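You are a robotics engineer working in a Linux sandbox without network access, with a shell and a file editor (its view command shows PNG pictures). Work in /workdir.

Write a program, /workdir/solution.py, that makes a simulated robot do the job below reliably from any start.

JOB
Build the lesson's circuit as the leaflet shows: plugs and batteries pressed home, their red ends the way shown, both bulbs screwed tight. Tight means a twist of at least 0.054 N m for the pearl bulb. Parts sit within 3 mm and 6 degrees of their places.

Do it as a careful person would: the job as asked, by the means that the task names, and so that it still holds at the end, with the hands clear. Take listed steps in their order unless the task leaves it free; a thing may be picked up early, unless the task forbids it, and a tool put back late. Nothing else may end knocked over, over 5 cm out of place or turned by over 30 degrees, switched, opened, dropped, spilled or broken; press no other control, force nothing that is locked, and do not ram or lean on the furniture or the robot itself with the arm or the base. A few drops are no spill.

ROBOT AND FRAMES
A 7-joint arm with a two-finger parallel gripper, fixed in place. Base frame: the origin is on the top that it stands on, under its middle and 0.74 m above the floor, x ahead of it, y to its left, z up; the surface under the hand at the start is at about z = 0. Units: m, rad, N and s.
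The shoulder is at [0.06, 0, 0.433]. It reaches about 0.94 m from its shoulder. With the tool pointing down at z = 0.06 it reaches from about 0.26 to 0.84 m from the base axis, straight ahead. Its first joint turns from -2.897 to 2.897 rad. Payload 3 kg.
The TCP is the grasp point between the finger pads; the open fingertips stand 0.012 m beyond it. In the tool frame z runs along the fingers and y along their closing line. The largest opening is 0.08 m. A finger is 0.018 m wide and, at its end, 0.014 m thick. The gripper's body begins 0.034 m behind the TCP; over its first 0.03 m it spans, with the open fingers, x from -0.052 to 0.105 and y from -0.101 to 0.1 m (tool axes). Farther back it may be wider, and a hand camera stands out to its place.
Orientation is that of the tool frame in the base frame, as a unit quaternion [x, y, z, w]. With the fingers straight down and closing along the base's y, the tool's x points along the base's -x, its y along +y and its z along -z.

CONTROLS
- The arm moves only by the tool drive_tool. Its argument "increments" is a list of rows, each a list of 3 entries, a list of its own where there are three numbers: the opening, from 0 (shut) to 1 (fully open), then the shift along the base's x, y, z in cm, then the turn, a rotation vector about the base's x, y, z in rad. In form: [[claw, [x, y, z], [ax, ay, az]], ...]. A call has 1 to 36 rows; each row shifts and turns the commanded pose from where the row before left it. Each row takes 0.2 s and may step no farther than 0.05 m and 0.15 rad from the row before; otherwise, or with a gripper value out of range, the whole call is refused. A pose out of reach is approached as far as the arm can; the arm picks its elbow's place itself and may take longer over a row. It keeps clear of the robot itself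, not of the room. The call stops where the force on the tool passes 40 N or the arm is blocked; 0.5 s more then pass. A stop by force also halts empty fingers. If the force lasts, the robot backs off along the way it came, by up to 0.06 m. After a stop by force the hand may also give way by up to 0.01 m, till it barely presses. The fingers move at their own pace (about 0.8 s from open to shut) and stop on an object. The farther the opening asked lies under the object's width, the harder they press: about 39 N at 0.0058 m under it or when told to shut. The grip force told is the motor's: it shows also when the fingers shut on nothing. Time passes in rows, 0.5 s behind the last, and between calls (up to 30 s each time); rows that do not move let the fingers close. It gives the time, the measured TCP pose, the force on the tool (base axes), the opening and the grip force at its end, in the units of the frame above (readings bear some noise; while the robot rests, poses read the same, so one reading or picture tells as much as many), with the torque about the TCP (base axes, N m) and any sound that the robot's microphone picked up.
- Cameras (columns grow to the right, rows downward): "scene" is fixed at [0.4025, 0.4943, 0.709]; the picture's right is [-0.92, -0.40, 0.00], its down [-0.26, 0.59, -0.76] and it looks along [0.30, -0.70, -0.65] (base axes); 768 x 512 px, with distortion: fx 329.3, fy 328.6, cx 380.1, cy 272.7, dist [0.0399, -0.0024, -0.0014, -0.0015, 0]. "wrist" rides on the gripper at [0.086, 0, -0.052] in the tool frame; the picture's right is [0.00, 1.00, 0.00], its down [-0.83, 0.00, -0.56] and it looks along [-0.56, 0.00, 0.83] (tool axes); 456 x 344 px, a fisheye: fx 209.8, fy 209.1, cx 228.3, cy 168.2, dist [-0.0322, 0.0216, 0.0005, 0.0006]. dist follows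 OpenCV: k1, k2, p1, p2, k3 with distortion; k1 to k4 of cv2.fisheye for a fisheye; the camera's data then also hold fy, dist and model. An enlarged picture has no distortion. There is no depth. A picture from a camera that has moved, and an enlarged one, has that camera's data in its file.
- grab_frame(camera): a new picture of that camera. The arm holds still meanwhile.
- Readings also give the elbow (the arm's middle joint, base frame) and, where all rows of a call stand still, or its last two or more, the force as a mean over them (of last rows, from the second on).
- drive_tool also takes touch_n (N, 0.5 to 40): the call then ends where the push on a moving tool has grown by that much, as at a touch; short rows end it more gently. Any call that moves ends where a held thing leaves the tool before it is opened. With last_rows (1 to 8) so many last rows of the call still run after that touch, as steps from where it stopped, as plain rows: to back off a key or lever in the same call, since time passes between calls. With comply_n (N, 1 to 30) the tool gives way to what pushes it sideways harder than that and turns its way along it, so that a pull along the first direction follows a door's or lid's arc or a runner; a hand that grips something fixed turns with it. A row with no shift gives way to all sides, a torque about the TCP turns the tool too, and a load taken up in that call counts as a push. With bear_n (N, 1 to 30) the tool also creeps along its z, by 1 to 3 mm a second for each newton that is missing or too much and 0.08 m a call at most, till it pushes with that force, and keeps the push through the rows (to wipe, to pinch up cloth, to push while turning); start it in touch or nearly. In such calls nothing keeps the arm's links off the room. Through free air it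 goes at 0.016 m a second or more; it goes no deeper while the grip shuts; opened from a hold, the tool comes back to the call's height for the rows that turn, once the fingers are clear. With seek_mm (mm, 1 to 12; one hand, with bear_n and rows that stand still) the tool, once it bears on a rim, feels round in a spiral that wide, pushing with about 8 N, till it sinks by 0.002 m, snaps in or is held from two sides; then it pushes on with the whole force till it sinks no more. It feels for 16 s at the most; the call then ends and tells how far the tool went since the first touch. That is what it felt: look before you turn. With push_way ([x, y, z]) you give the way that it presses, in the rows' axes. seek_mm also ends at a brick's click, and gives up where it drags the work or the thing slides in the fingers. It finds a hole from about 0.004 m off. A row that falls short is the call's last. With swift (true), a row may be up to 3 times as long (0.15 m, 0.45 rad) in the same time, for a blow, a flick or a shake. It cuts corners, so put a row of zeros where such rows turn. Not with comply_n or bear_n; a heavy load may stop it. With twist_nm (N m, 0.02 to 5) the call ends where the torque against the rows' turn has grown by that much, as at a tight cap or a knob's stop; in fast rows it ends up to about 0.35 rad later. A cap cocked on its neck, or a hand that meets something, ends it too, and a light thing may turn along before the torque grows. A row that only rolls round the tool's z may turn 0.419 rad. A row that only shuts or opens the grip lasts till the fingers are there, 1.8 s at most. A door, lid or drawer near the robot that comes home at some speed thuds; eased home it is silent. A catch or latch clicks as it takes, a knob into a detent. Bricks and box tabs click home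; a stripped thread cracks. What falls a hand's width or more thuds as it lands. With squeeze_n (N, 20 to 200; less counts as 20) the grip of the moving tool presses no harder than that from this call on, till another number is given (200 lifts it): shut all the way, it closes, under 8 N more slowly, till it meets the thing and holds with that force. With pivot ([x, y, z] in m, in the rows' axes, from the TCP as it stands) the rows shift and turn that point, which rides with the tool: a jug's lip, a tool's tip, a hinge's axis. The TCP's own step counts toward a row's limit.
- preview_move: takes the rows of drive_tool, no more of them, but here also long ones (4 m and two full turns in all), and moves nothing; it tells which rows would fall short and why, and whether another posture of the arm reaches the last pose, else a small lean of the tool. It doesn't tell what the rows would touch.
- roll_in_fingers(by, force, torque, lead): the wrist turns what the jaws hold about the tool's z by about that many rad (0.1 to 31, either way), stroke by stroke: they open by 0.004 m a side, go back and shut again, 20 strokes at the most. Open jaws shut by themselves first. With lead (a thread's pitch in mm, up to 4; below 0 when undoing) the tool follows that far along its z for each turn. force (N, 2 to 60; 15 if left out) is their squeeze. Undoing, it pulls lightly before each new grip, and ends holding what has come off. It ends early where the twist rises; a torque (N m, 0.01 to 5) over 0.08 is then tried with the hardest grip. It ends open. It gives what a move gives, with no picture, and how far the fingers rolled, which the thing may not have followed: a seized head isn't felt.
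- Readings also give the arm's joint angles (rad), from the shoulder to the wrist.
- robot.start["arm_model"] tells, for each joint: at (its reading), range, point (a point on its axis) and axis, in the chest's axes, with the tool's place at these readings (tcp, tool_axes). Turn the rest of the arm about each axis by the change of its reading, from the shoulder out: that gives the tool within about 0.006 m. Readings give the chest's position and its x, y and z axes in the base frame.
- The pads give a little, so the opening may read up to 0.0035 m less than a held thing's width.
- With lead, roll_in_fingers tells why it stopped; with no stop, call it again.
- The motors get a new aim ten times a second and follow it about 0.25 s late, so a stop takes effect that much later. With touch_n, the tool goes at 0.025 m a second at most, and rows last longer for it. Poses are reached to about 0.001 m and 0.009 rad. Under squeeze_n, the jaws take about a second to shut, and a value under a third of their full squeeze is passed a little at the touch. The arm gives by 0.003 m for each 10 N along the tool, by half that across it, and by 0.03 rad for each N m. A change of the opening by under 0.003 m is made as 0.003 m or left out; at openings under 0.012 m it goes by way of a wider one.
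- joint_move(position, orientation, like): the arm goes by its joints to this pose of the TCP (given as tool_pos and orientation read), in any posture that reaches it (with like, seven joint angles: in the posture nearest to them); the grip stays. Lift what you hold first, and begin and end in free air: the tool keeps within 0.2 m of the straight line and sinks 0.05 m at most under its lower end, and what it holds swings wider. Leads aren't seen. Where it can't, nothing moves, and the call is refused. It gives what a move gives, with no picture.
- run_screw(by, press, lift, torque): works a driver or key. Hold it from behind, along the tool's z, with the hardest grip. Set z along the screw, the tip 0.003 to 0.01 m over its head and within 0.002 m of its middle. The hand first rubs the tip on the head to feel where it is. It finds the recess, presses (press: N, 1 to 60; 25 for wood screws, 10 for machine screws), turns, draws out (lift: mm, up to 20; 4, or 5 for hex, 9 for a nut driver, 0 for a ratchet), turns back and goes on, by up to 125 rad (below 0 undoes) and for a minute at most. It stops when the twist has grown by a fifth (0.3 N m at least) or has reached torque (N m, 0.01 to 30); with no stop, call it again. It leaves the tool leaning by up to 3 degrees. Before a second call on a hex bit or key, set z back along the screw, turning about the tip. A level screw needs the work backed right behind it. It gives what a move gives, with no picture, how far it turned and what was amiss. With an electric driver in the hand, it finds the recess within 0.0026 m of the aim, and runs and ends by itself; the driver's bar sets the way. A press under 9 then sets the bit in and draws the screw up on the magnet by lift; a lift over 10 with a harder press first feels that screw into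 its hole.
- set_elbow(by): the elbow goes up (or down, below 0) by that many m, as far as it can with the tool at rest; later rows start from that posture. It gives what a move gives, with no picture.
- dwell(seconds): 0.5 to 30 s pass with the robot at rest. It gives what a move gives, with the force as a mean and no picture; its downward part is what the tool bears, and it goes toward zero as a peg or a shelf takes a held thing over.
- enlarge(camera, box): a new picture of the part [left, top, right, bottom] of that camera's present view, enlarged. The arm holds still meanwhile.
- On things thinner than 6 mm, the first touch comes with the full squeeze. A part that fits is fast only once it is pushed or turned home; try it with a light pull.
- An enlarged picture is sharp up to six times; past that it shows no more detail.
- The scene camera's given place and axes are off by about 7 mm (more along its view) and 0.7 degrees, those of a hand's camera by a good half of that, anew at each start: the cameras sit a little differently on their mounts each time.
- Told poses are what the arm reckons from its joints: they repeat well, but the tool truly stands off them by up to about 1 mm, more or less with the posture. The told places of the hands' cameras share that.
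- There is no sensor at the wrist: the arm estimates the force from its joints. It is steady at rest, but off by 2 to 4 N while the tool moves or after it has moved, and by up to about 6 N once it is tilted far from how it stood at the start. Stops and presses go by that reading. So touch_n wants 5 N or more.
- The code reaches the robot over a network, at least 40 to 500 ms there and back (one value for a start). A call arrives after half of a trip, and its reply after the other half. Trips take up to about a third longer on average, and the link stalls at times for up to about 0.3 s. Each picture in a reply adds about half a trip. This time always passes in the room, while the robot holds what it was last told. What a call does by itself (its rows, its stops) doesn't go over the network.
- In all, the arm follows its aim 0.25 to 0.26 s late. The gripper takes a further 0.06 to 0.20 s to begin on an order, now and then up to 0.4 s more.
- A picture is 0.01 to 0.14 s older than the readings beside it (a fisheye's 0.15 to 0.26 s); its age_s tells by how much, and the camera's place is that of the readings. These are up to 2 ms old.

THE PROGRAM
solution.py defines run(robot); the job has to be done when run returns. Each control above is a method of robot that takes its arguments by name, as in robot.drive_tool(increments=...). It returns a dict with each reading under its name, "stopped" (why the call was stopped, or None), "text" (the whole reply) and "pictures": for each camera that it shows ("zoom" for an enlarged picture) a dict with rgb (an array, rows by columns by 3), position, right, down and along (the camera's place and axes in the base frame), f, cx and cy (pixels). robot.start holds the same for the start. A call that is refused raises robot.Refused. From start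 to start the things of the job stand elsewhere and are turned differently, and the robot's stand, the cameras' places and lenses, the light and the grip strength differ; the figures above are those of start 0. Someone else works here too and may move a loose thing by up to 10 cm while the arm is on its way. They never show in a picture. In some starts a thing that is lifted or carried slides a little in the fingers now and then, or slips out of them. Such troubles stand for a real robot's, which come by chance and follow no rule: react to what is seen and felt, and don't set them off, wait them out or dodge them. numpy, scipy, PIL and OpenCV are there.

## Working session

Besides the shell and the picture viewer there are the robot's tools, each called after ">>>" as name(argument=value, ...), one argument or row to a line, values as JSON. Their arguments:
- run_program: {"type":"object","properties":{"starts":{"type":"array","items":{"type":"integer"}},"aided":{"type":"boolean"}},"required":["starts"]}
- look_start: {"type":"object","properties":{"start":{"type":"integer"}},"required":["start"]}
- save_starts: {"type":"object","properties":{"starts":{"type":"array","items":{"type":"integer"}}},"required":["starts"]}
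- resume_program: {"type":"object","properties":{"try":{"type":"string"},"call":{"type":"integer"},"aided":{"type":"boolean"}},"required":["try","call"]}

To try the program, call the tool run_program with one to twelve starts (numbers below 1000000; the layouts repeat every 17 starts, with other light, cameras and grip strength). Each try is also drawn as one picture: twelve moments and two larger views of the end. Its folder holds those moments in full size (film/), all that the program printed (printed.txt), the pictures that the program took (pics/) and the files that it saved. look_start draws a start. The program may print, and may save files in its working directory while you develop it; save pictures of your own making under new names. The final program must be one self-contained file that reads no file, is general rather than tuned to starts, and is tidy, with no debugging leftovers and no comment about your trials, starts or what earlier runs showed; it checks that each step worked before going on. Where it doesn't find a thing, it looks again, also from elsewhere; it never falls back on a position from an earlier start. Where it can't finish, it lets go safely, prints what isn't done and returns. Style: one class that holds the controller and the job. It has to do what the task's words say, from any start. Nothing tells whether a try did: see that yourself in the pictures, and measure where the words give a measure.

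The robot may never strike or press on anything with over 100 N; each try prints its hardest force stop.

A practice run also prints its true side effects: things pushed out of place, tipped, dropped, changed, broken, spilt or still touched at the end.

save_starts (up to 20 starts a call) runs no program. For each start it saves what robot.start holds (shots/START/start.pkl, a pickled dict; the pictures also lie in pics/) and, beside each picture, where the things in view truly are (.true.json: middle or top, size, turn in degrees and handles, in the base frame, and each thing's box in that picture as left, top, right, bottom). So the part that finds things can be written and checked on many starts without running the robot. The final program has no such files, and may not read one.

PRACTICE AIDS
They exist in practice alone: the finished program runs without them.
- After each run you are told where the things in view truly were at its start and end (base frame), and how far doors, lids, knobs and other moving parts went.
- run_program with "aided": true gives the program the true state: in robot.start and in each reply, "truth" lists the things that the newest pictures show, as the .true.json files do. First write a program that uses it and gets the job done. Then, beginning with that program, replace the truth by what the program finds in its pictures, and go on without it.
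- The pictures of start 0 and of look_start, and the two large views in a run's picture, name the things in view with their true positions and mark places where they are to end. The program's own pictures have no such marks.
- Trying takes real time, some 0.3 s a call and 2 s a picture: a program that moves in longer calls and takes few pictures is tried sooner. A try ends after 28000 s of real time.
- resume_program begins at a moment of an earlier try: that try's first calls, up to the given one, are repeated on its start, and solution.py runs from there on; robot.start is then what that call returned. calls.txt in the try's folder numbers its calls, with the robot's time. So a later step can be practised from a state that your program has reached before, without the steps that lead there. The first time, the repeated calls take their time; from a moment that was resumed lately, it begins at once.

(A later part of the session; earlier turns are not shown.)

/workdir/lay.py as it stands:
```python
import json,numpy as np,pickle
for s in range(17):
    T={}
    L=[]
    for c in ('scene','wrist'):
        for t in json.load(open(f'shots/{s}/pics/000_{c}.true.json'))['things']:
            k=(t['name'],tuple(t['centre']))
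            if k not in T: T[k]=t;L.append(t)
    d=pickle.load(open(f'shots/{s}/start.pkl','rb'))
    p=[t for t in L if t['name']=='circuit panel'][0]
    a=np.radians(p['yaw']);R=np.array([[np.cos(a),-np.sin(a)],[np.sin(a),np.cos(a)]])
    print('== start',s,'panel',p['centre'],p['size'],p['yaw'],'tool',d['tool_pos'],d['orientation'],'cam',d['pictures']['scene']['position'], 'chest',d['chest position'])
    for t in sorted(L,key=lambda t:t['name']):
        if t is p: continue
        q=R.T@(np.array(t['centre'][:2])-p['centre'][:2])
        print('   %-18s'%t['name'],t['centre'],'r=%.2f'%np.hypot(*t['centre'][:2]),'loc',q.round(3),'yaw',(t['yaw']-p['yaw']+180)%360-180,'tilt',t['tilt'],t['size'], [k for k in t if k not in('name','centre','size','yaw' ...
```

```bash
cd /workdir && cat src/d_motion.py && cat dev/vis.py dev/sheet.py dev/lay.py
```

```text
    # ------------------------------------------------------------ talking to the robot

    def call(self, control, **arguments):
        """Runs a control and notes the readings; a held part that has left the fingers is a setback."""
        reply = getattr(self.robot, control)(**arguments)
        if 'tool_pos' in reply:
            self.note(reply)
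        return reply

    def note(self, reply):
        self.tool = pose(reply['tool_pos'], Rotation.from_quat(reply['orientation']).as_matrix())
        self.joints = np.array(reply['joint angles'])
        self.gap = reply['finger_gap']
        self.force = np.array(reply.get('mean force', reply['force']))
        self.heard += str(reply.get('heard') or '')

    def drive(self, waypoints, step=0.02, **options):
        """Straight lines through the poses. True unless the robot stopped on the way."""
        rows = []
        for target in waypoints:
            change = difference(target, self.aim)
            count = int(max(1, np.ceil(np.linalg.norm(change[:3]) / step), np.ceil(np.linalg.norm(change[3:]) / 0.1)))
            change /= count
            rows += [[self.claw, (change[:3] * 100).tolist(), change[3:].tolist()]] * count
            self.aim = target
        for first in range(0, len(rows), 36):
            reply = self.call('drive_tool', increments=rows[first:first + 36], **options)
            if reply['stopped'] or 'short' in reply['text']:
                self.aim = self.tool
                return False
        return True

    def set_opening(self, opening, **options):
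        self.claw = float(np.clip(opening / FULL_OPENING, 0, 1))
        self.drive([self.aim], **options)

    # ------------------------------------------------------------ moving through free air

    def room(self, without=None, aloft=False):
        """Everything known to be in the way, as stacked boxes; aloft, a floor covers all that is low."""
        boxes = STAND + [span((-2000, 2000), (-2000, 2000), (-100, TRAVEL_FLOOR / MM if aloft else 0)),
                         (pose(self.scene_eye), np.full(3, 0.05))]
        if self.panel is not None:
            boxes += placed(self.panel, SURROUNDINGS) + placed(self.leaflet, LEAFLET_BOXES)
        if not aloft:
            boxes += placed(self.panel, PANEL_BOXES) + self.clutter
            for rack in self.racks:
                boxes += placed(rack.pose, rack.boxes)
            for part in self.parts:
                if part is not without and part is not self.held:
                    boxes += placed(part.pose, part.kind.boxes)
        return stacked(boxes)

    def air_gaps(self, joints, room):
        """Least gap of arm, hand and held part at each of the postures."""
        boxes = HAND_BODY + fingers(self.gap)
        if self.held:
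            boxes = boxes + placed(self.in_hand, self.held.kind.boxes)
        return np.minimum(arm_gaps(joints, room), box_gaps(link_frames(joints)[:, 7], boxes, room).min(1))

    def route(self, goal):
        """Postures from here to the goal, with clear straight joint moves between them."""
        room = self.room(aloft=True)
        nodes = [self.joints, goal]
        needed = min(0.02, self.air_gaps(np.array(nodes), room).min() - 2 * MM)
        for end in nodes[:2]:
            tool = link_frames(end)[7]
            outward = unit((tool[:3, 3] - SHOULDER) * [1, 1, 0])
            for shift in (0.06 * Z, 0.14 * Z, 0.08 * (Z + outward), 0.08 * (Z - outward)):
                nodes.append(nearest_posture(moved(tool, shift), end))
            nodes.append(np.array([np.arctan2(outward[1], outward[0]), -0.3, 0, 2.5, 0, 0.95, end[6]]))
        nodes = [q for q in nodes if q is not None]
        for extra in (0, 30, 80):
            for _ in range(extra):
                mix = nodes[0] + (goal - nodes[0]) * self.random.random() + self.random.normal(0, 0.4, 7)
                nodes.append(np.clip(mix, *JOINT_RANGE.T))
            nodes = nodes[:2] + [q for q, gap in zip(nodes[2:], self.air_gaps(np.array(nodes[2:]), room)) if gap > needed]
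            queue, reached = [(0.0, 0.0, (0,))], set()
            while queue:
                _, length, path = heapq.heappop(queue)
                here = nodes[path[-1]]
                if path[-1] in reached:
                    continue
                if len(path) > 1:
                    before = nodes[path[-2]]
                    samples = np.linspace(before, here, 3 + int(np.linalg.norm(here - before) / 0.04))
                    if self.air_gaps(samples, room).min() < needed:
                        continue
                if path[-1] == 1:
                    return [nodes[k] for k in path[1:]]
                reached.add(path[-1])
                for k, node in enumerate(nodes):
                    if k not in reached:
                        further = length + 0.3 + np.linalg.norm(node - here)
                        heapq.heappush(queue, (further + np.linalg.norm(goal - node), further, path + (k,)))
        raise RuntimeError('no clear way for the arm')

    def swing(self, goal, splits=3):
        """One straight joint move; if the robot refuses it, its halves."""
        start, tool = self.joints, link_frames(goal)[7]
        if np.abs(goal - start).max() < 1.5 or not splits:
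            try:
                reply = self.call('joint_move', position=tool[:3, 3].tolist(), like=goal.tolist(),
                                  orientation=Rotation.from_matrix(tool[:3, :3]).as_quat().tolist())
            except self.robot.Refused:
                if not splits:
                    raise RuntimeError('the robot refused a move') from None
            else:
                self.aim = self.tool if reply['stopped'] else tool
                if reply['stopped']:
                    raise RuntimeError('a move was stopped: ' + reply['stopped'])
                return
        self.swing((start + goal) / 2, splits - 1)
        self.swing(goal, splits - 1)

    def travel(self, goal):
        for joints in self.route(goal):
            self.swing(joints, 4)

    def best_posture(self, tool, room, needed):
        """The easiest clear posture for the tool's pose, with its cost; (None, inf) if there is none."""
        found = postures(tool)
        if len(found):
            costs = strain(found) + 0.02 * ((found - self.joints) ** 2).sum(1)
            order = np.argsort(costs)
            for some in (order[:6], order[6:]):
                if len(some):
                    gaps = arm_gaps(found[some], room)
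                    total = np.where(gaps > needed, costs[some] + 3 * np.exp(-(gaps - needed) / 0.008), np.inf)
                    if total.min() < costs[some[0]] + 1 or (len(some) != 6 and np.isfinite(total.min())):
                        return found[some[np.argmin(total)]], total.min()
        return None, np.inf

import pickle,numpy as np,cv2
from PIL import Image
from scipy.spatial.transform import Rotation as Rot
from scipy.optimize import least_squares
def rz(a): return Rot.from_rotvec([0,0,a]).as_matrix()
def rv(v): return Rot.from_rotvec(v).as_matrix()
def pix(c,P):
    d=np.array(P)-c['position']; x,y,z=d@c['right'],d@c['down'],d@c['along']
    if c.get('model')=='fisheye':
        r=np.hypot(x,y)+1e-12; th=np.arctan2(r,z); k=c['dist']
        t=th*(1+k[0]*th**2+k[1]*th**4+k[2]*th**6+k[3]*th**8)
        return np.stack([c['cx']+c['f']*t*x/r,c['cy']+c['fy']*t*y/r],-1)
    z=np.maximum(z,1e-3); x=x/z; y=y/z
    if c.get('model')=='radial':
        k=c['dist']; r=np.minimum(x*x+y*y,4); g=1+k[0]*r+k[1]*r*r
        x,y=x*g+2*k[2]*x*y+k[3]*(r+2*x*x),y*g+k[2]*(r+2*y*y)+2*k[3]*x*y
    return np.stack([c['cx']+c['f']*x,c['cy']+c.get('fy',c['f'])*y],-1)
def rect(c,o,ex,ey,ur,vr,res):
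    u=np.arange(*ur,res); v=np.arange(*vr,res); U,V=np.meshgrid(u,v)
    m=pix(c,np.array(o)+U[...,None]*ex+V[...,None]*ey).astype(np.float32)
    return cv2.remap(c['rgb'],m[...,0],m[...,1],cv2.INTER_LINEAR)
def grid(im,ur,vr,res,step,unit=1000):
    im=im.copy()
    for x in np.arange(np.ceil(ur[0]/step)*step,ur[1],step):
        i=int(round((x-ur[0])/res)); cv2.line(im,(i,0),(i,9999),(0,255,255),1); cv2.putText(im,'%g'%round(x*unit,1),(i+2,12),0,0.35,(255,0,0))
    for x in np.arange(np.ceil(vr[0]/step)*step,vr[1],step):
        i=int(round((x-vr[0])/res)); cv2.line(im,(0,i),(9999,i),(0,255,255),1); cv2.putText(im,'%g'%round(x*unit,1),(2,i-2),0,0.35,(255,0,0))
    return im
import sys
from PIL import Image
def sheet(files,out,cols,rot=0,size=None):
    ims=[Image.open(f).convert('RGB').rotate(rot,expand=True) for f in files]
    if size: ims=[i.resize((size,int(size*i.height/i.width))) for i in ims]
    w=max(i.width for i in ims);h=max(i.height for i in ims)
    rows=(len(ims)+cols-1)//cols
    im=Image.new('RGB',(w*cols,h*rows))
    for k,i in enumerate(ims): im.paste(i,(w*(k%cols),h*(k//cols)))
    im.save(out)
if __name__=='__main__':
    sheet(sys.argv[5:],sys.argv[1],int(sys.argv[2]),int(sys.argv[3]),int(sys.argv[4]) or None)cat: dev/lay.py: No such file or directory
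```

```bash
cd /workdir && ls . shots/0 shots/0/pics runs | head -80 && cat lay.py && cat dev/cal0.py && python3 -c "
import json
d=json.load(open('shots/0/pics/000_scene.true.json'))
print(type(d))
for t in (d if isinstance(d,list) else d.get('things',d)): print(t)
"
```

```text
.:
dev
lay.py
pics
runs
shots
solution.py
src
start0

runs:
002_start1
003_start1
004_start1
005_start3
006_start1
007_start9
008_start1
009_start1
010_start1
011_start16
012_start1
012_start16

shots/0:
pics
start.pkl

shots/0/pics:
000_scene.json
000_scene.png
000_scene.true.json
000_wrist.json
000_wrist.png
000_wrist.true.json
import json,numpy as np,pickle
for s in range(17):
    T={}
    L=[]
    for c in ('scene','wrist'):
        for t in json.load(open(f'shots/{s}/pics/000_{c}.true.json'))['things']:
            k=(t['name'],tuple(t['centre']))
            if k not in T: T[k]=t;L.append(t)
    d=pickle.load(open(f'shots/{s}/start.pkl','rb'))
    p=[t for t in L if t['name']=='circuit panel'][0]
    a=np.radians(p['yaw']);R=np.array([[np.cos(a),-np.sin(a)],[np.sin(a),np.cos(a)]])
    print('== start',s,'panel',p['centre'],p['size'],p['yaw'],'tool',d['tool_pos'],d['orientation'],'cam',d['pictures']['scene']['position'], 'chest',d['chest position'])
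    for t in sorted(L,key=lambda t:t['name']):
        if t is p: continue
        q=R.T@(np.array(t['centre'][:2])-p['centre'][:2])
        print('   %-18s'%t['name'],t['centre'],'r=%.2f'%np.hypot(*t['centre'][:2]),'loc',q.round(3),'yaw',(t['yaw']-p['yaw']+180)%360-180,'tilt',t['tilt'],t['size'], [k for k in t if k not in('name','centre','size','yaw','tilt','foot_top_z','box')])
from vis import *
log=pickle.load(open('runs/006_start1/log.pkl','rb'))
V=[l for l in log if l['tag']=='panel']
F=rz(np.radians(-93)); o=np.array([0.334,0.199,0.02]); res=0.0004
obs=[]
for k,l in enumerate(V):
    c=l['pic']
    im=rect(c,o,F[:,0],-F[:,1],(-0.18,0.18),(-0.14,0.14),res)
    if k==0: Image.fromarray(grid(im,(-0.18,0.18),(-0.14,0.14),res,0.02)).save('pics/a.png')
    f=im.astype(float); y=((f[...,0]+f[...,1])/2-f[...,2])/(f.sum(2)/3+20)
    m=(y>0.3).astype(np.uint8)
    cs,_=cv2.findContours(m,cv2.RETR_EXTERNAL,cv2.CHAIN_APPROX_NONE)
    for ct in cs:
        a=cv2.contourArea(ct)
        if not 220<a<600: continue
        (u,v),(d1,d2),_=cv2.fitEllipse(ct)
        if abs(d1-d2)>2.0: continue
        L=np.array([-0.18+u*res,0.14-v*res,0]); P=o+F@L
        obs.append((k,L,pix(c,P),(d1+d2)/2*res))
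print(len(obs),np.median([x[3] for x in obs]))
C=[];ids=[]
for k,L,u,d in obs:
    j=[i for i,c in enumerate(C) if np.linalg.norm(c-L)<0.015]
    if not j: C.append(L); j=[len(C)-1]
    ids.append(j[0])
C=np.array(C); print(len(C))
def cam(c,x):
    A=np.column_stack([c['right'],c['down'],c['along']]); d=dict(c)
    d['position']=c['position']+A@x[:3]; A=A@rv(x[3:6]); d['right'],d['down'],d['along']=A.T
    d['f']=c['f']*(1+x[6]); return d
def resid(x,fix):
    x=x.copy()
    if fix: x[6]=0
    cams=[cam(l['pic'],x) for l in V]; X=x[7:].reshape(-1,3)
    return np.concatenate([(pix(cams[k],o+F@X[j])-u)/cams[k]['f']*np.linalg.norm(o+F@X[j]-cams[k]['position'])*1000 for (k,L,u,d),j in zip(obs,ids)])
for fix in (0,1):
    s=least_squares(resid,np.r_[np.zeros(7),C.ravel()],args=(fix,),loss='soft_l1',f_scale=0.5)
    print('cam',s.x[:3]*1000,np.degrees(s.x[3:6]),s.x[6],'rms',np.sqrt(np.mean(s.fun**2)))
r=s.fun.reshape(-1,2); ks=np.array([x[0] for x in obs])
for k in range(len(V)): print(k,(ks==k).sum(),r[ks==k].mean(0).round(2),r[ks==k].std(0).round(2))
X=s.x[7:].reshape(-1,3)*1000
print(X[np.lexsort((X[:,0],np.round(X[:,1]/20)))].round(1))
<class 'dict'>
{'name': 'circuit panel', 'centre': [0.369, -0.079, 0.021], 'size': [0.32, 0.24, 0.042], 'yaw': -136.0, 'tilt': 0, 'foot_top_z': [0.0, 0.042], 'box': [408, 302, 574, 421]}
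{'name': 'push switch plug', 'centre': [0.561, 0.066, 0.029], 'size': [0.054, 0.022, 0.044], 'yaw': -135.0, 'tilt': 0, 'foot_top_z': [0.007, 0.051], 'box': [381, 359, 405, 378]}
{'name': 'fuse plug', 'centre': [0.581, 0.177, 0.025], 'size': [0.054, 0.022, 0.035], 'yaw': -135.0, 'tilt': 0, 'foot_top_z': [0.007, 0.042], 'box': [352, 396, 379, 418]}
{'name': 'link plug', 'centre': [0.472, 0.156, 0.025], 'size': [0.054, 0.022, 0.035], 'yaw': -135.0, 'tilt': 0, 'foot_top_z': [0.007, 0.042], 'box': [403, 406, 431, 429]}
{'name': 'white lamp plug', 'centre': [0.216, -0.279, 0.03], 'size': [0.054, 0.022, 0.045], 'yaw': -135.0, 'tilt': 0, 'foot_top_z': [0.007, 0.052], 'box': [543, 304, 566, 320]}
{'name': 'yellow lamp plug', 'centre': [0.127, -0.189, 0.03], 'size': [0.054, 0.022, 0.045], 'yaw': -135.0, 'tilt': 0, 'foot_top_z': [0.007, 0.052], 'box': [580, 337, 607, 355]}
{'name': 'resistor plug', 'centre': [0.674, 0.21, 0.011], 'size': [0.054, 0.022, 0.035], 'yaw': -176.0, 'tilt': 90, 'foot_top_z': [0.0, 0.022], 'box': [307, 400, 334, 422]}
{'name': 'diode plug', 'centre': [0.516, 0.112, 0.03], 'size': [0.054, 0.022, 0.046], 'yaw': -135.0, 'tilt': 0, 'foot_top_z': [0.007, 0.053], 'box': [392, 381, 418, 402]}
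{'name': 'link plug', 'centre': [0.608, 0.283, 0.011], 'size': [0.054, 0.022, 0.035], 'yaw': -141.0, 'tilt': 90, 'foot_top_z': [0.0, 0.022], 'box': [317, 442, 346, 470]}
{'name': 'resistor plug', 'centre': [0.752, 0.145, 0.011], 'size': [0.054, 0.022, 0.035], 'yaw': -66.0, 'tilt': 90, 'foot_top_z': [0.0, 0.022], 'box': [299, 362, 317, 387]}
{'name': 'buzzer plug', 'centre': [0.171, -0.233, 0.028], 'size': [0.054, 0.022, 0.042], 'yaw': -135.0, 'tilt': 0, 'foot_top_z': [0.007, 0.049], 'box': [561, 320, 585, 337]}
{'name': 'link plug', 'centre': [0.671, 0.087, 0.025], 'size': [0.054, 0.022, 0.035], 'yaw': -135.0, 'tilt': 0, 'foot_top_z': [0.007, 0.042], 'box': [337, 352, 360, 370]}
{'name': 'pearl bulb', 'centre': [0.006, -0.298, 0.007], 'size': [0.017, 0.017, 0.028], 'yaw': -22.0, 'tilt': 79, 'foot_top_z': [-0.006, 0.02], 'box': [639, 332, 647, 338]}
{'name': 'pearl bulb', 'centre': [0.067, -0.368, 0.007], 'size': [0.017, 0.017, 0.028], 'yaw': -140.0, 'tilt': 79, 'foot_top_z': [-0.005, 0.019], 'box': [605, 308, 616, 316]}
{'name': 'battery', 'centre': [0.151, -0.344, 0.029], 'size': [0.05, 0.014, 0.014], 'yaw': -135.0, 'tilt': 0, 'foot_top_z': [0.022, 0.037], 'box': [571, 299, 589, 308]}
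{'name': 'battery', 'centre': [0.228, -0.356, 0.029], 'size': [0.05, 0.014, 0.014], 'yaw': -135.0, 'tilt': 0, 'foot_top_z': [0.022, 0.037], 'box': [542, 289, 559, 298]}
```

View /workdir/start0/pics/000_scene.png

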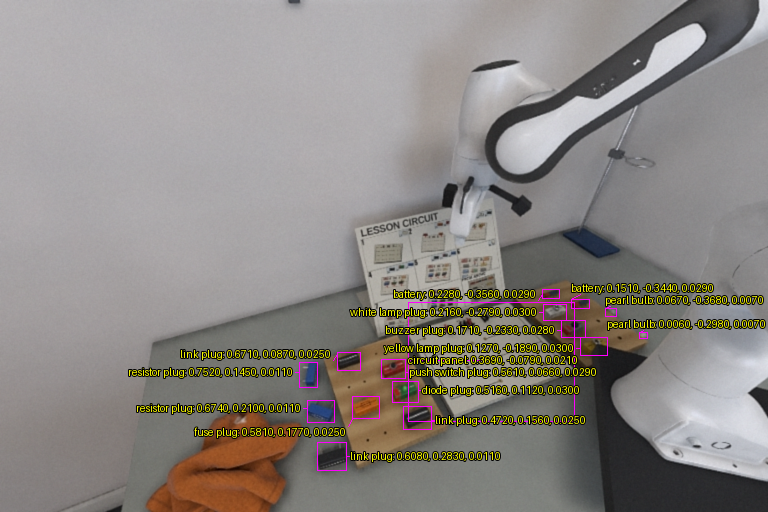

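```bash
cd /workdir && cat dev/exp.py && cat solution.py | tail -60
```

```text
np.set_printoptions(precision=4,suppress=True,linewidth=170)
KNOWN={'stopped','text','clock','tool_pos','orientation','force','ft_torque','finger_gap','finger_force','joint angles','elbow',"joints allow a turn about the tool's z of",'chest position','chest axes','truth','pictures'}
class X(B):
    def show(s,tag,r=None):
        r=r or s.last
        ex=[l[:150] for l in r['text'].split('\n') if l.split(':')[0] not in KNOWN and not l.startswith('stop')]
        print(tag,'t',r['clock'],'p',r['tool_pos'],'F',r['force'],'T',r['ft_torque'],'g',r['finger_gap'],r['finger_force'],(r['stopped'] or '')[:90],ex or '')
    def call(s,name,**k):
        s.last=getattr(s.r,name)(**k); s.sync(); return s.last
    def best(s,p,R):
        Q=postures(pose(R,p),400); q0=np.array(s.last['joint angles'])
        m=np.minimum(Q-LIM[:,0],LIM[:,1]-Q)
        c=np.exp(-m/0.15).sum(1)*3+0.5*Q[:,2]**2+0.1*Q[:,4]**2+0.03*np.abs(Q-q0).sum(1)
        return Q[np.argmin(c)]
    def jm(s,p,R):
        q=s.best(p,R); t=s.last['clock']
        s.call('joint_move',position=list(p),orientation=list(Rot.from_matrix(R).as_quat()),like=list(q))
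        print('jm %.1fs'%(s.last['clock']-t),'err',s.err(p,R),'dq',np.round(np.array(s.last['joint angles'])-q,2),s.last['stopped'] or '')
    def err(s,p,R): return np.r_[(s.p-p)*1000,Rot.from_matrix(s.R@R.T).as_rotvec()*1000].round(1)
    def rel(s,d,n=1,claw=None,w=(0,0,0),**k):
        if claw is not None: s.claw=claw
        return s.call('drive_tool',increments=[[s.claw,list(np.array(d)*100./n),list(np.array(w)/n)]]*n,**k)
    def fine(s,p,R,n=2,v=False):
        s.go(p,R)
        for i in range(n):
            if v: print('  err',s.err(p,R))
            s.go(p,R)
        if v: print('  err',s.err(p,R))
    def thing(s,name,near=None):
        T=[t for t in s.r.start['truth'] if t['name']==name]
        if near is not None: T.sort(key=lambda t:np.linalg.norm(np.array(t['centre'][:2])-near))
        return T[0]
        r=r or s.last
        ex=[l[:150] for l in r['text'].split('\n') if l.split(':')[0] not in KNOWN and not l.startswith('stop')]
        print(tag,'t',r['clock'],'p',r['tool_pos'],'F',r['force'],'T',r['ft_torque'],'g',r['finger_gap'],r['finger_force'],(r['stopped'] or '')[:90],ex or '')
    def call(s,name,**k):
        s.last=getattr(s.r,name)(**k); s.sync(); return s.last
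    def best(s,p,R):
        Q=postures(pose(R,p),400); q0=np.array(s.last['joint angles'])
        m=np.minimum(Q-LIM[:,0],LIM[:,1]-Q)
        c=np.exp(-m/0.15).sum(1)*3+0.5*Q[:,2]**2+0.1*Q[:,4]**2+0.03*np.abs(Q-q0).sum(1)
        return Q[np.argmin(c)]
    def jm(s,p,R):
        q=s.best(p,R); t=s.last['clock']
        s.call('joint_move',position=list(p),orientation=list(Rot.from_matrix(R).as_quat()),like=list(q))
        print('jm %.1fs'%(s.last['clock']-t),'err',s.err(p,R),'dq',np.round(np.array(s.last['joint angles'])-q,2),s.last['stopped'] or '')
    def err(s,p,R): return np.r_[(s.p-p)*1000,Rot.from_matrix(s.R@R.T).as_rotvec()*1000].round(1)
    def rel(s,d,n=1,claw=None,w=(0,0,0),**k):
        if claw is not None: s.claw=claw
        return s.call('drive_tool',increments=[[s.claw,list(np.array(d)*100./n),list(np.array(w)/n)]]*n,**k)
    def fine(s,p,R,n=2,v=False):
        s.go(p,R)
        for i in range(n):
            if v: print('  err',s.err(p,R))
            s.go(p,R)
        if v: print('  err',s.err(p,R))
    def thing(s,name,near=None):
        T=[t for t in s.r.start['truth'] if t['name']==name]
        if near is not None: T.sort(key=lambda t:np.linalg.norm(np.array(t['centre'][:2])-near))
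        return T[0]
U=np.array([0,0,1.])
def tiltpick(b):
    an=np.radians(-74); x=np.array([np.cos(an),np.sin(an),0]); a=np.cross(x,U)
    print(a)
    C=np.array([0.202,0.643,0.011])+0.0075*a
    back=(a+U)/2**.5
    z=-back; xt=(U-a)/2**.5; R=np.column_stack([xt,np.cross(z,xt),z])
    P=C+0.0078*back
    b.go([b.p[0],b.p[1],0.38]); b.jm([0.3,0.45,0.3],DOWN); b.jm(P+U*0.08,R); b.rel([0,0,-0.06],3,claw=0.9); b.rel([0,0,-0.02],4); b.show('at'); b.zoom(b.p,0.045); b.zoom(b.p,0.1,'scene')
    b.rel([0,0,0],claw=0); b.show('shut'); b.rel([0,0,0.1],4); b.zoom(b.p,0.045)
    a2=np.array([-1.,0,0]); back=(a2+U)/2**.5; z=-back; xt=(a2-U)/2**.5; R=np.column_stack([xt,np.cross(z,xt),z])
    P=np.array([0.223,0.536,0.032])+0.0078*back
    b.jm(P+U*0.07,R); b.rel([0,0,-0.05],4); b.show('over'); b.zoom(b.p,0.045); b.zoom(b.p,0.1,'scene')
    for i in range(9):
        b.rel([0,0,-0.002]); b.show('down')
        if b.last['force'][2]>10 or b.last['stopped']: break
    b.zoom(b.p,0.045); b.zoom(b.p,0.1,'scene')
    b.rel([0,0,0],claw=0.9); b.rel([0,0,0.06],3); b.zoom(P,0.045)
def bulb(b):
    P=np.array([0.286,-0.036,0.0355])
    R=rz(np.radians(100))@DOWN
    b.go([b.p[0],b.p[1],0.38]); b.jm([0.35,0,0.3],R); b.jm(P+U*0.06,R); b.rel([0,0,0],claw=0.4); b.rel([0,0,-0.06],6)
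    b.rel([0,0,0],claw=0,squeeze_n=20); b.rel([0,0,0.07],7)
    P=np.array([0.35,0.056,0.08])
    b.jm(P+U*0.01,R); b.rel([0,0,-0.01]); b.rel([0,0,-0.0105],5); b.show('in')
    b.call('roll_in_fingers',by=20.0,force=15,torque=0.04,lead=1.8); b.show('roll')
    for tq in (0.04,0.05,0.06,0.07,0.08,0.08,0.08,0.1,0.13,0.16,0.2,0.3,0.4):
        b.call('roll_in_fingers',by=1.5,force=20,torque=tq,lead=1.8)
        r=b.zoom(b.p,0.03); print(tq,b.last['stopped'],b.last['fingers rolled'],b.last.get('heard'),[(t['centre'][2],t['yaw']) for t in r['truth'] if t['name'] in('pearl bulb','white lamp plug') and t['centre'][2]>0.02])
def run(robot):
    b=X(robot)
    (tiltpick if b.p[1]<0.1 else bulb)(b)
```

```bash
cd /workdir && ls runs/005_start3/pics runs/006_start1/pics | head -120; cat runs/005_start3/pics/$(ls runs/005_start3/pics | grep json | tail -1); python3 - <<E
import pickle
d=pickle.load(open('shots/0/start.pkl','rb'))
print(d.keys())
for k,v in d['pictures'].items(): print(k,{a:(b.shape if hasattr(b,'shape') and b.ndim>1 else b) for a,b in v.items()})
print(d['text'])
E
```

```text
runs/005_start3/pics:
000_scene.json
000_scene.png
000_wrist.json
000_wrist.png
001_zoom.json
001_zoom.png
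002_zoom.json
002_zoom.png
006_zoom.json
006_zoom.png
011_zoom.json
011_zoom.png
016_zoom.json
016_zoom.png
021_zoom.json
021_zoom.png
026_zoom.json
026_zoom.png
030_zoom.json
030_zoom.png
035_zoom.json
035_zoom.png
040_zoom.json
040_zoom.png
044_zoom.json
044_zoom.png
050_zoom.json
050_zoom.png
054_zoom.json
054_zoom.png
059_zoom.json
059_zoom.png
064_wrist.json
064_wrist.png
065_zoom.json
065_zoom.png
066_zoom.json
066_zoom.png
067_zoom.json
067_zoom.png
070_zoom.json
070_zoom.png
071_zoom.json
071_zoom.png

runs/006_start1/pics:
000_scene.json
000_scene.png
000_wrist.json
000_wrist.png
007_zoom.json
007_zoom.png
008_wrist.json
008_wrist.png
013_zoom.json
013_zoom.png
014_wrist.json
014_wrist.png
019_zoom.json
019_zoom.png
020_wrist.json
020_wrist.png
025_zoom.json
025_zoom.png
026_wrist.json
026_wrist.png
030_zoom.json
030_zoom.png
031_wrist.json
031_wrist.png
037_zoom.json
037_zoom.png
038_wrist.json
038_wrist.png
043_zoom.json
043_zoom.png
044_wrist.json
044_wrist.png
049_zoom.json
049_zoom.png
050_wrist.json
050_wrist.png
054_zoom.json
054_zoom.png
055_wrist.json
055_wrist.png
058_zoom.json
058_zoom.png
061_zoom.json
061_zoom.png
063_zoom.json
063_zoom.png
064_zoom.json
064_zoom.png
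069_zoom.json
069_zoom.png
074_zoom.json
074_zoom.png
078_zoom.json
078_zoom.png
083_zoom.json
083_zoom.png
{"position": [0.2182, 0.6447, 0.5439], "right": [-0.9507, 0.3102, 0.0], "down": [0.2736, 0.8386, -0.4711], "along": [-0.1462, -0.4479, -0.8821], "f": 3766.2, "cx": 2173.1, "cy": 1561.0, "age_s": 0.039}dict_keys(['stopped', 'text', 'clock', 'tool_pos', 'orientation', 'force', 'ft_torque', 'finger_gap', 'finger_force', 'joint angles', 'elbow', 'chest position', 'chest axes', 'pictures', 'arm_model'])
scene {'position': array([0.4025, 0.4943, 0.709 ]), 'right': array([-0.918 , -0.3966,  0.    ]), 'down': array([-0.2564,  0.5933, -0.763 ]), 'along': array([ 0.3026, -0.7005, -0.6464]), 'f': 329.3, 'cx': 380.1, 'cy': 272.7, 'fy': 328.6, 'dist': array([ 0.0399, -0.0024, -0.0014, -0.0015,  0.    ]), 'model': 'radial', 'age_s': 0.058, 'rgb': (512, 768, 3)}
wrist {'position': array([ 0.3857, -0.1117,  0.3979]), 'right': array([ 7.e-04,  1.e+00, -0.e+00]), 'down': array([ 8.273e-01, -6.000e-04,  5.618e-01]), 'along': array([ 5.618e-01, -3.000e-04, -8.273e-01]), 'f': 209.8, 'cx': 228.3, 'cy': 168.2, 'fy': 209.1, 'dist': array([-0.0322,  0.0216,  0.0005,  0.0006]), 'model': 'fisheye', 'age_s': 0.23, 'rgb': (344, 456, 3)}
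clock: 0.0
tool_pos: [0.4721, -0.111, 0.3459]
orientation: [0.0, 1.0, 0.0, 0.0]
force: [0.0, 0.0, 0.0]
ft_torque: [0.0, 0.0, 0.0]
finger_gap: 0.0799
finger_force: 0.0
joint angles: [0.073, -0.255, -0.339, 2.576, -0.115, 0.81, -0.176]
elbow: [0.0581, -0.028, 0.758]
chest position: [0.0001, -0.0001, 0.433]
chest axes: [[1.0, 0.0, 0.0], [0.0, 1.0, 0.0], [0.0, 0.0, 1.0]]
```

```bash
cd /workdir && python3 dev/sheet.py pics/a.png 4 0 456 runs/005_start3/pics/0{06,11,16,21,26,30,35,40,44,50,54,59}_zoom.png; python3 dev/sheet.py pics/b.png 3 0 456 runs/006_start1/pics/0{07,13,19}_zoom.png runs/006_start1/pics/0{08,14,20}_wrist.png
```

```text
(no output)
```

View /workdir/pics/a.png

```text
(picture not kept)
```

View /workdir/pics/b.png

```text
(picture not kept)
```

```bash
cd /workdir && df -h . | tail -1 && cat dev/base.py | head -60 && python3 - <<E
import json,numpy as np
P=[]
names=set()
for s in range(17):
    T={}
    for c in ('scene','wrist'):
        for t in json.load(open(f'shots/{s}/pics/000_{c}.true.json'))['things']:
            T[(t['name'],tuple(t['centre']))]=t
    L=list(T.values())
    p=[t for t in L if t['name']=='circuit panel'][0]
    a=np.radians(p['yaw']);R=np.array([[np.cos(a),-np.sin(a)],[np.sin(a),np.cos(a)]])
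    for t in L:
        names.add(t['name'])
        P.append(R.T@(np.array(t['centre'][:2])-p['centre'][:2]))
    print(s,len(L),p['centre'],p['yaw'],(R.T@-np.array(p['centre'][:2])).round(2))
P=np.array(P);print(P.min(0),P.max(0),names)
E
cat runs/012_start16/printed.txt | tail -5; ls runs/012_start16
```

```text
/dev/vda        252G  1.5G   80G   2% /
import numpy as np, cv2, pickle
from scipy.spatial.transform import Rotation as Rot
def rz(a): return Rot.from_rotvec([0,0,a]).as_matrix()
def rv(v): return Rot.from_rotvec(v).as_matrix()
DOWN=np.array([[-1,0,0],[0,1,0],[0,0,-1.]])
CAMP=np.array([0.086,0,-0.052])
class B:
    def __init__(s,robot):
        s.r=robot; s.last=robot.start; s.sync(); s.claw=1.0
    def sync(s):
        s.p=np.array(s.last['tool_pos']); s.R=Rot.from_quat(s.last['orientation']).as_matrix()
    def go(s,p,R=None,claw=None,step=0.045,**k):
        s.sync()
        if R is None: R=s.R
        if claw is not None: s.claw=claw
        d=np.array(p)-s.p; w=Rot.from_matrix(R@s.R.T).as_rotvec()
        n=int(max(1,np.ceil(np.linalg.norm(d)/step),np.ceil(np.linalg.norm(w)/0.14)))
        rows=[[s.claw,list(d/n*100),list(w/n)]]*n
        while rows:
            s.last=s.r.drive_tool(increments=rows[:36],**k); rows=rows[36:]
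            if s.last['stopped']: print('STOP',s.last['stopped']); break
        s.sync()
        return s.last
    def pix(s,cam,P):
        d=np.array(P)-cam['position']; x,y,z=d@cam['right'],d@cam['down'],d@cam['along']
        if cam.get('model')=='fisheye':
            r=np.hypot(x,y); th=np.arctan2(r,z); k=cam['dist']
            t=th*(1+k[0]*th**2+k[1]*th**4+k[2]*th**6+k[3]*th**8)
            return np.array([cam['cx']+cam['f']*t*x/r,cam['cy']+cam['fy']*t*y/r])
        return np.array([cam['cx']+cam['f']*x/z,cam['cy']+cam['f']*y/z])
    def wcam(s):
        c=dict(s.r.start['pictures']['wrist'])
        R0=Rot.from_quat(s.r.start['orientation']).as_matrix(); p0=np.array(s.r.start['tool_pos'])
        M=s.R@R0.T
        for k in('right','down','along'): c[k]=M@c[k]
        c['position']=s.p+M@(c['position']-p0)
        return c
    def zoom(s,P,rad,camera='wrist'):
        c=s.wcam() if camera=='wrist' else s.r.start['pictures']['scene']
        u=s.pix(c,P); h=c['f']*rad/np.linalg.norm(np.array(P)-c['position'])
        H,W=c['rgb'].shape[:2]
        hx=h if camera=='wrist' else 1.5*h
        box=[max(0,u[0]-hx),max(0,u[1]-h),min(W,u[0]+hx),min(H,u[1]+h)]
        r=s.r.enlarge(camera=camera,box=[int(round(x)) for x in box])
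        return r
    def hop(s,p,R,z=0.2):
        s.go([s.p[0],s.p[1],max(z,s.p[2])]); s.go([p[0],p[1],max(z,p[2])],R); s.go(p,R)
    def look(s,P,yaw,tilt=0,d=0.14,z=0.18):
        R=rz(yaw)@rv([0,tilt,0])@DOWN
        al=R@np.array([-0.56,0,0.83])
        s.hop(np.array(P)-al*d-R@CAMP,R,z)
0 16 [0.369, -0.079, 0.021] -136.0 [ 0.21 -0.31]
1 16 [0.334, 0.199, 0.021] -93.0 [ 0.22 -0.32]
2 16 [0.293, 0.258, 0.021] -91.0 [ 0.26 -0.29]
3 16 [0.302, 0.199, 0.021] -96.0 [ 0.23 -0.28]
4 16 [0.32, 0.098, 0.021] -91.0 [ 0.1  -0.32]
5 16 [0.306, -0.18, 0.021] -136.0 [ 0.1  -0.34]
6 16 [0.275, 0.298, 0.021] -87.0 [ 0.28 -0.29]
7 16 [0.31, 0.206, 0.021] -92.0 [ 0.22 -0.3 ]
8 16 [0.434, 0.006, 0.021] -135.0 [ 0.31 -0.3 ]
9 16 [0.294, 0.257, 0.021] -88.0 [ 0.25 -0.3 ]
10 16 [0.264, 0.101, 0.021] -96.0 [ 0.13 -0.25]
11 16 [0.329, 0.195, 0.021] -90.0 [ 0.19 -0.33]
12 16 [0.288, 0.249, 0.021] -86.0 [ 0.23 -0.3 ]
13 16 [0.344, 0.21, 0.021] -89.0 [ 0.2  -0.35]
14 16 [0.364, -0.08, 0.021] -140.0 [ 0.23 -0.3 ]
15 16 [0.373, -0.073, 0.021] -135.0 [ 0.21 -0.32]
16 16 [0.338, 0.293, 0.021] -92.0 [ 0.3  -0.33]
[-0.44782141 -0.22453396] [0.49303916 0.29921826] {'pearl bulb', 'resistor plug', 'circuit leaflet', 'white lamp plug', 'fuse plug', 'push switch plug', 'yellow lamp plug', 'diode plug', 'circuit panel', 'battery', 'link plug', 'buzzer plug'}
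0.13 the twist at the wrist rose to the torque asked for 0.157 None [(0.03, -89.0), (0.057, 1.0)]
0.16 the twist at the wrist rose to the torque asked for 0.506 None [(0.03, -91.0), (0.057, -1.0)]
0.2 None 1.501 None [(0.03, -93.0), (0.057, -3.0)]
0.3 None 1.501 None [(0.03, -93.0), (0.057, -3.0)]
0.4 None 1.501 None [(0.03, -92.0), (0.057, -2.0)]
calls.txt
film
film.png
pics
printed.txt
solution.py
```

```bash
cd /workdir && python3 - <<E
import json,numpy as np
for s in range(17):
    T={}
    for c in ('scene','wrist'):
        for t in json.load(open(f'shots/{s}/pics/000_{c}.true.json'))['things']:
            T[t['name']]=t
    print(s,T.get('circuit leaflet'))
import pickle
for s in range(17):
    d=pickle.load(open(f'shots/{s}/start.pkl','rb'))
    w=d['pictures']['wrist'];c=d['pictures']['scene']
    print(s,d['tool_pos'],d['orientation'],w['rgb'].shape,w['f'],w['model'],c['rgb'].shape,c['f'],c.get('model'),c['position'])
E
grep -h leaflet runs/005_start3/pics/*.json runs/*/printed.txt | head -3; ls runs/005_start3/pics | grep true | head -3
```

```text
0 None
1 None
2 None
3 None
4 None
5 None
6 {'name': 'circuit leaflet', 'centre': [0.574, 0.31, 0.133], 'size': [0.42, 0.193, 0.265], 'yaw': -90.0, 'tilt': 0, 'foot_top_z': [0.0, 0.265], 'box': [94, 99, 442, 307]}
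7 None
8 {'name': 'circuit leaflet', 'centre': [0.564, -0.24, 0.133], 'size': [0.42, 0.193, 0.265], 'yaw': -136.0, 'tilt': 0, 'foot_top_z': [0.0, 0.265], 'box': [2, 14, 243, 316]}
9 None
10 {'name': 'circuit leaflet', 'centre': [0.524, 0.104, 0.133], 'size': [0.42, 0.193, 0.265], 'yaw': -91.0, 'tilt': 0, 'foot_top_z': [0.0, 0.265], 'box': [-4, 61, 269, 305]}
11 None
12 None
13 None
14 None
15 {'name': 'circuit leaflet', 'centre': [0.537, -0.286, 0.133], 'size': [0.42, 0.193, 0.265], 'yaw': -134.0, 'tilt': 0, 'foot_top_z': [0.0, 0.265], 'box': [75, 70, 311, 306]}
16 None
0 [0.4721, -0.111, 0.3459] [0.0, 1.0, 0.0, 0.0] (344, 456, 3) 209.8 fisheye (512, 768, 3) 329.3 radial [0.4025 0.4943 0.709 ]
1 [0.4793, 0.0736, 0.332] [0.0, 1.0, 0.0, 0.0] (344, 456, 3) 209.8 fisheye (512, 768, 3) 265.6 radial [0.2227 0.6465 0.5475]
2 [0.5116, 0.1544, 0.2772] [0.0, 1.0, 0.0, -0.001] (344, 456, 3) 209.8 fisheye (512, 768, 3) 297.8 radial [0.2223 0.6471 0.7071]
3 [0.0603, 0.5231, 0.3383] [0.001, 1.0, 0.001, 0.0] (344, 456, 3) 209.8 fisheye (512, 768, 3) 337.3 radial [0.2182 0.6447 0.5439]
4 [0.4201, -0.1368, 0.3389] [0.0, 1.0, 0.0, 0.0] (344, 456, 3) 209.8 fisheye (512, 768, 3) 295.0 radial [0.2211 0.4959 0.7073]
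5 [0.5561, 0.0634, 0.256] [0.0, 1.0, 0.0, 0.0] (344, 456, 3) 209.8 fisheye (512, 768, 3) 314.0 radial [ 0.0533 -0.4974  0.7132]
6 [0.5029, 0.2468, 0.2656] [0.0, 1.0, 0.0, 0.001] (344, 456, 3) 209.8 fisheye (512, 768, 3) 267.5 radial [0.2233 0.6482 0.5556]
7 [0.4713, 0.1144, 0.2926] [0.001, 1.0, 0.0, 0.0] (344, 456, 3) 209.8 fisheye (512, 768, 3) 270.4 radial [0.2247 0.4998 0.7077]
8 [0.4812, -0.0591, 0.3059] [0.0, 1.0, 0.0, 0.0] (344, 456, 3) 209.8 fisheye (512, 768, 3) 334.5 radial [0.4022 0.4945 0.5548]
9 [0.3167, 0.3677, 0.3066] [0.0, 1.0, 0.0, 0.0] (344, 456, 3) 209.8 fisheye (512, 768, 3) 300.5 radial [0.0503 0.6459 0.5533]
10 [0.4851, 0.2799, 0.268] [0.0, 1.0, 0.0, 0.001] (344, 456, 3) 209.8 fisheye (512, 768, 3) 305.3 radial [0.2203 0.4964 0.7131]
11 [0.2545, 0.3888, 0.3255] [0.0, 1.0, 0.0, 0.0] (344, 456, 3) 209.8 fisheye (512, 768, 3) 334.7 radial [0.3967 0.499  0.707 ]
12 [0.1939, 0.4816, 0.2726] [-0.001, 1.0, 0.001, 0.0] (344, 456, 3) 209.8 fisheye (512, 768, 3) 313.7 radial [0.3958 0.6494 0.7135]
13 [0.503, 0.2454, 0.2534] [0.0, 1.0, 0.0, 0.0] (344, 456, 3) 209.8 fisheye (512, 768, 3) 367.3 radial [0.2196 0.6461 0.7133]
14 [0.3269, -0.448, 0.341] [-0.001, 1.0, 0.0, 0.0] (344, 456, 3) 209.8 fisheye (512, 768, 3) 338.8 radial [0.4017 0.4942 0.7174]
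15 [0.3672, -0.2968, 0.3296] [0.0, 1.0, 0.0, 0.0] (344, 456, 3) 209.8 fisheye (512, 768, 3) 297.6 radial [0.4033 0.4956 0.7083]
16 [0.47, 0.1199, 0.3173] [0.0, 1.0, 0.0, 0.0] (344, 456, 3) 209.8 fisheye (512, 768, 3) 274.5 radial [0.0547 0.4983 0.548 ]
```

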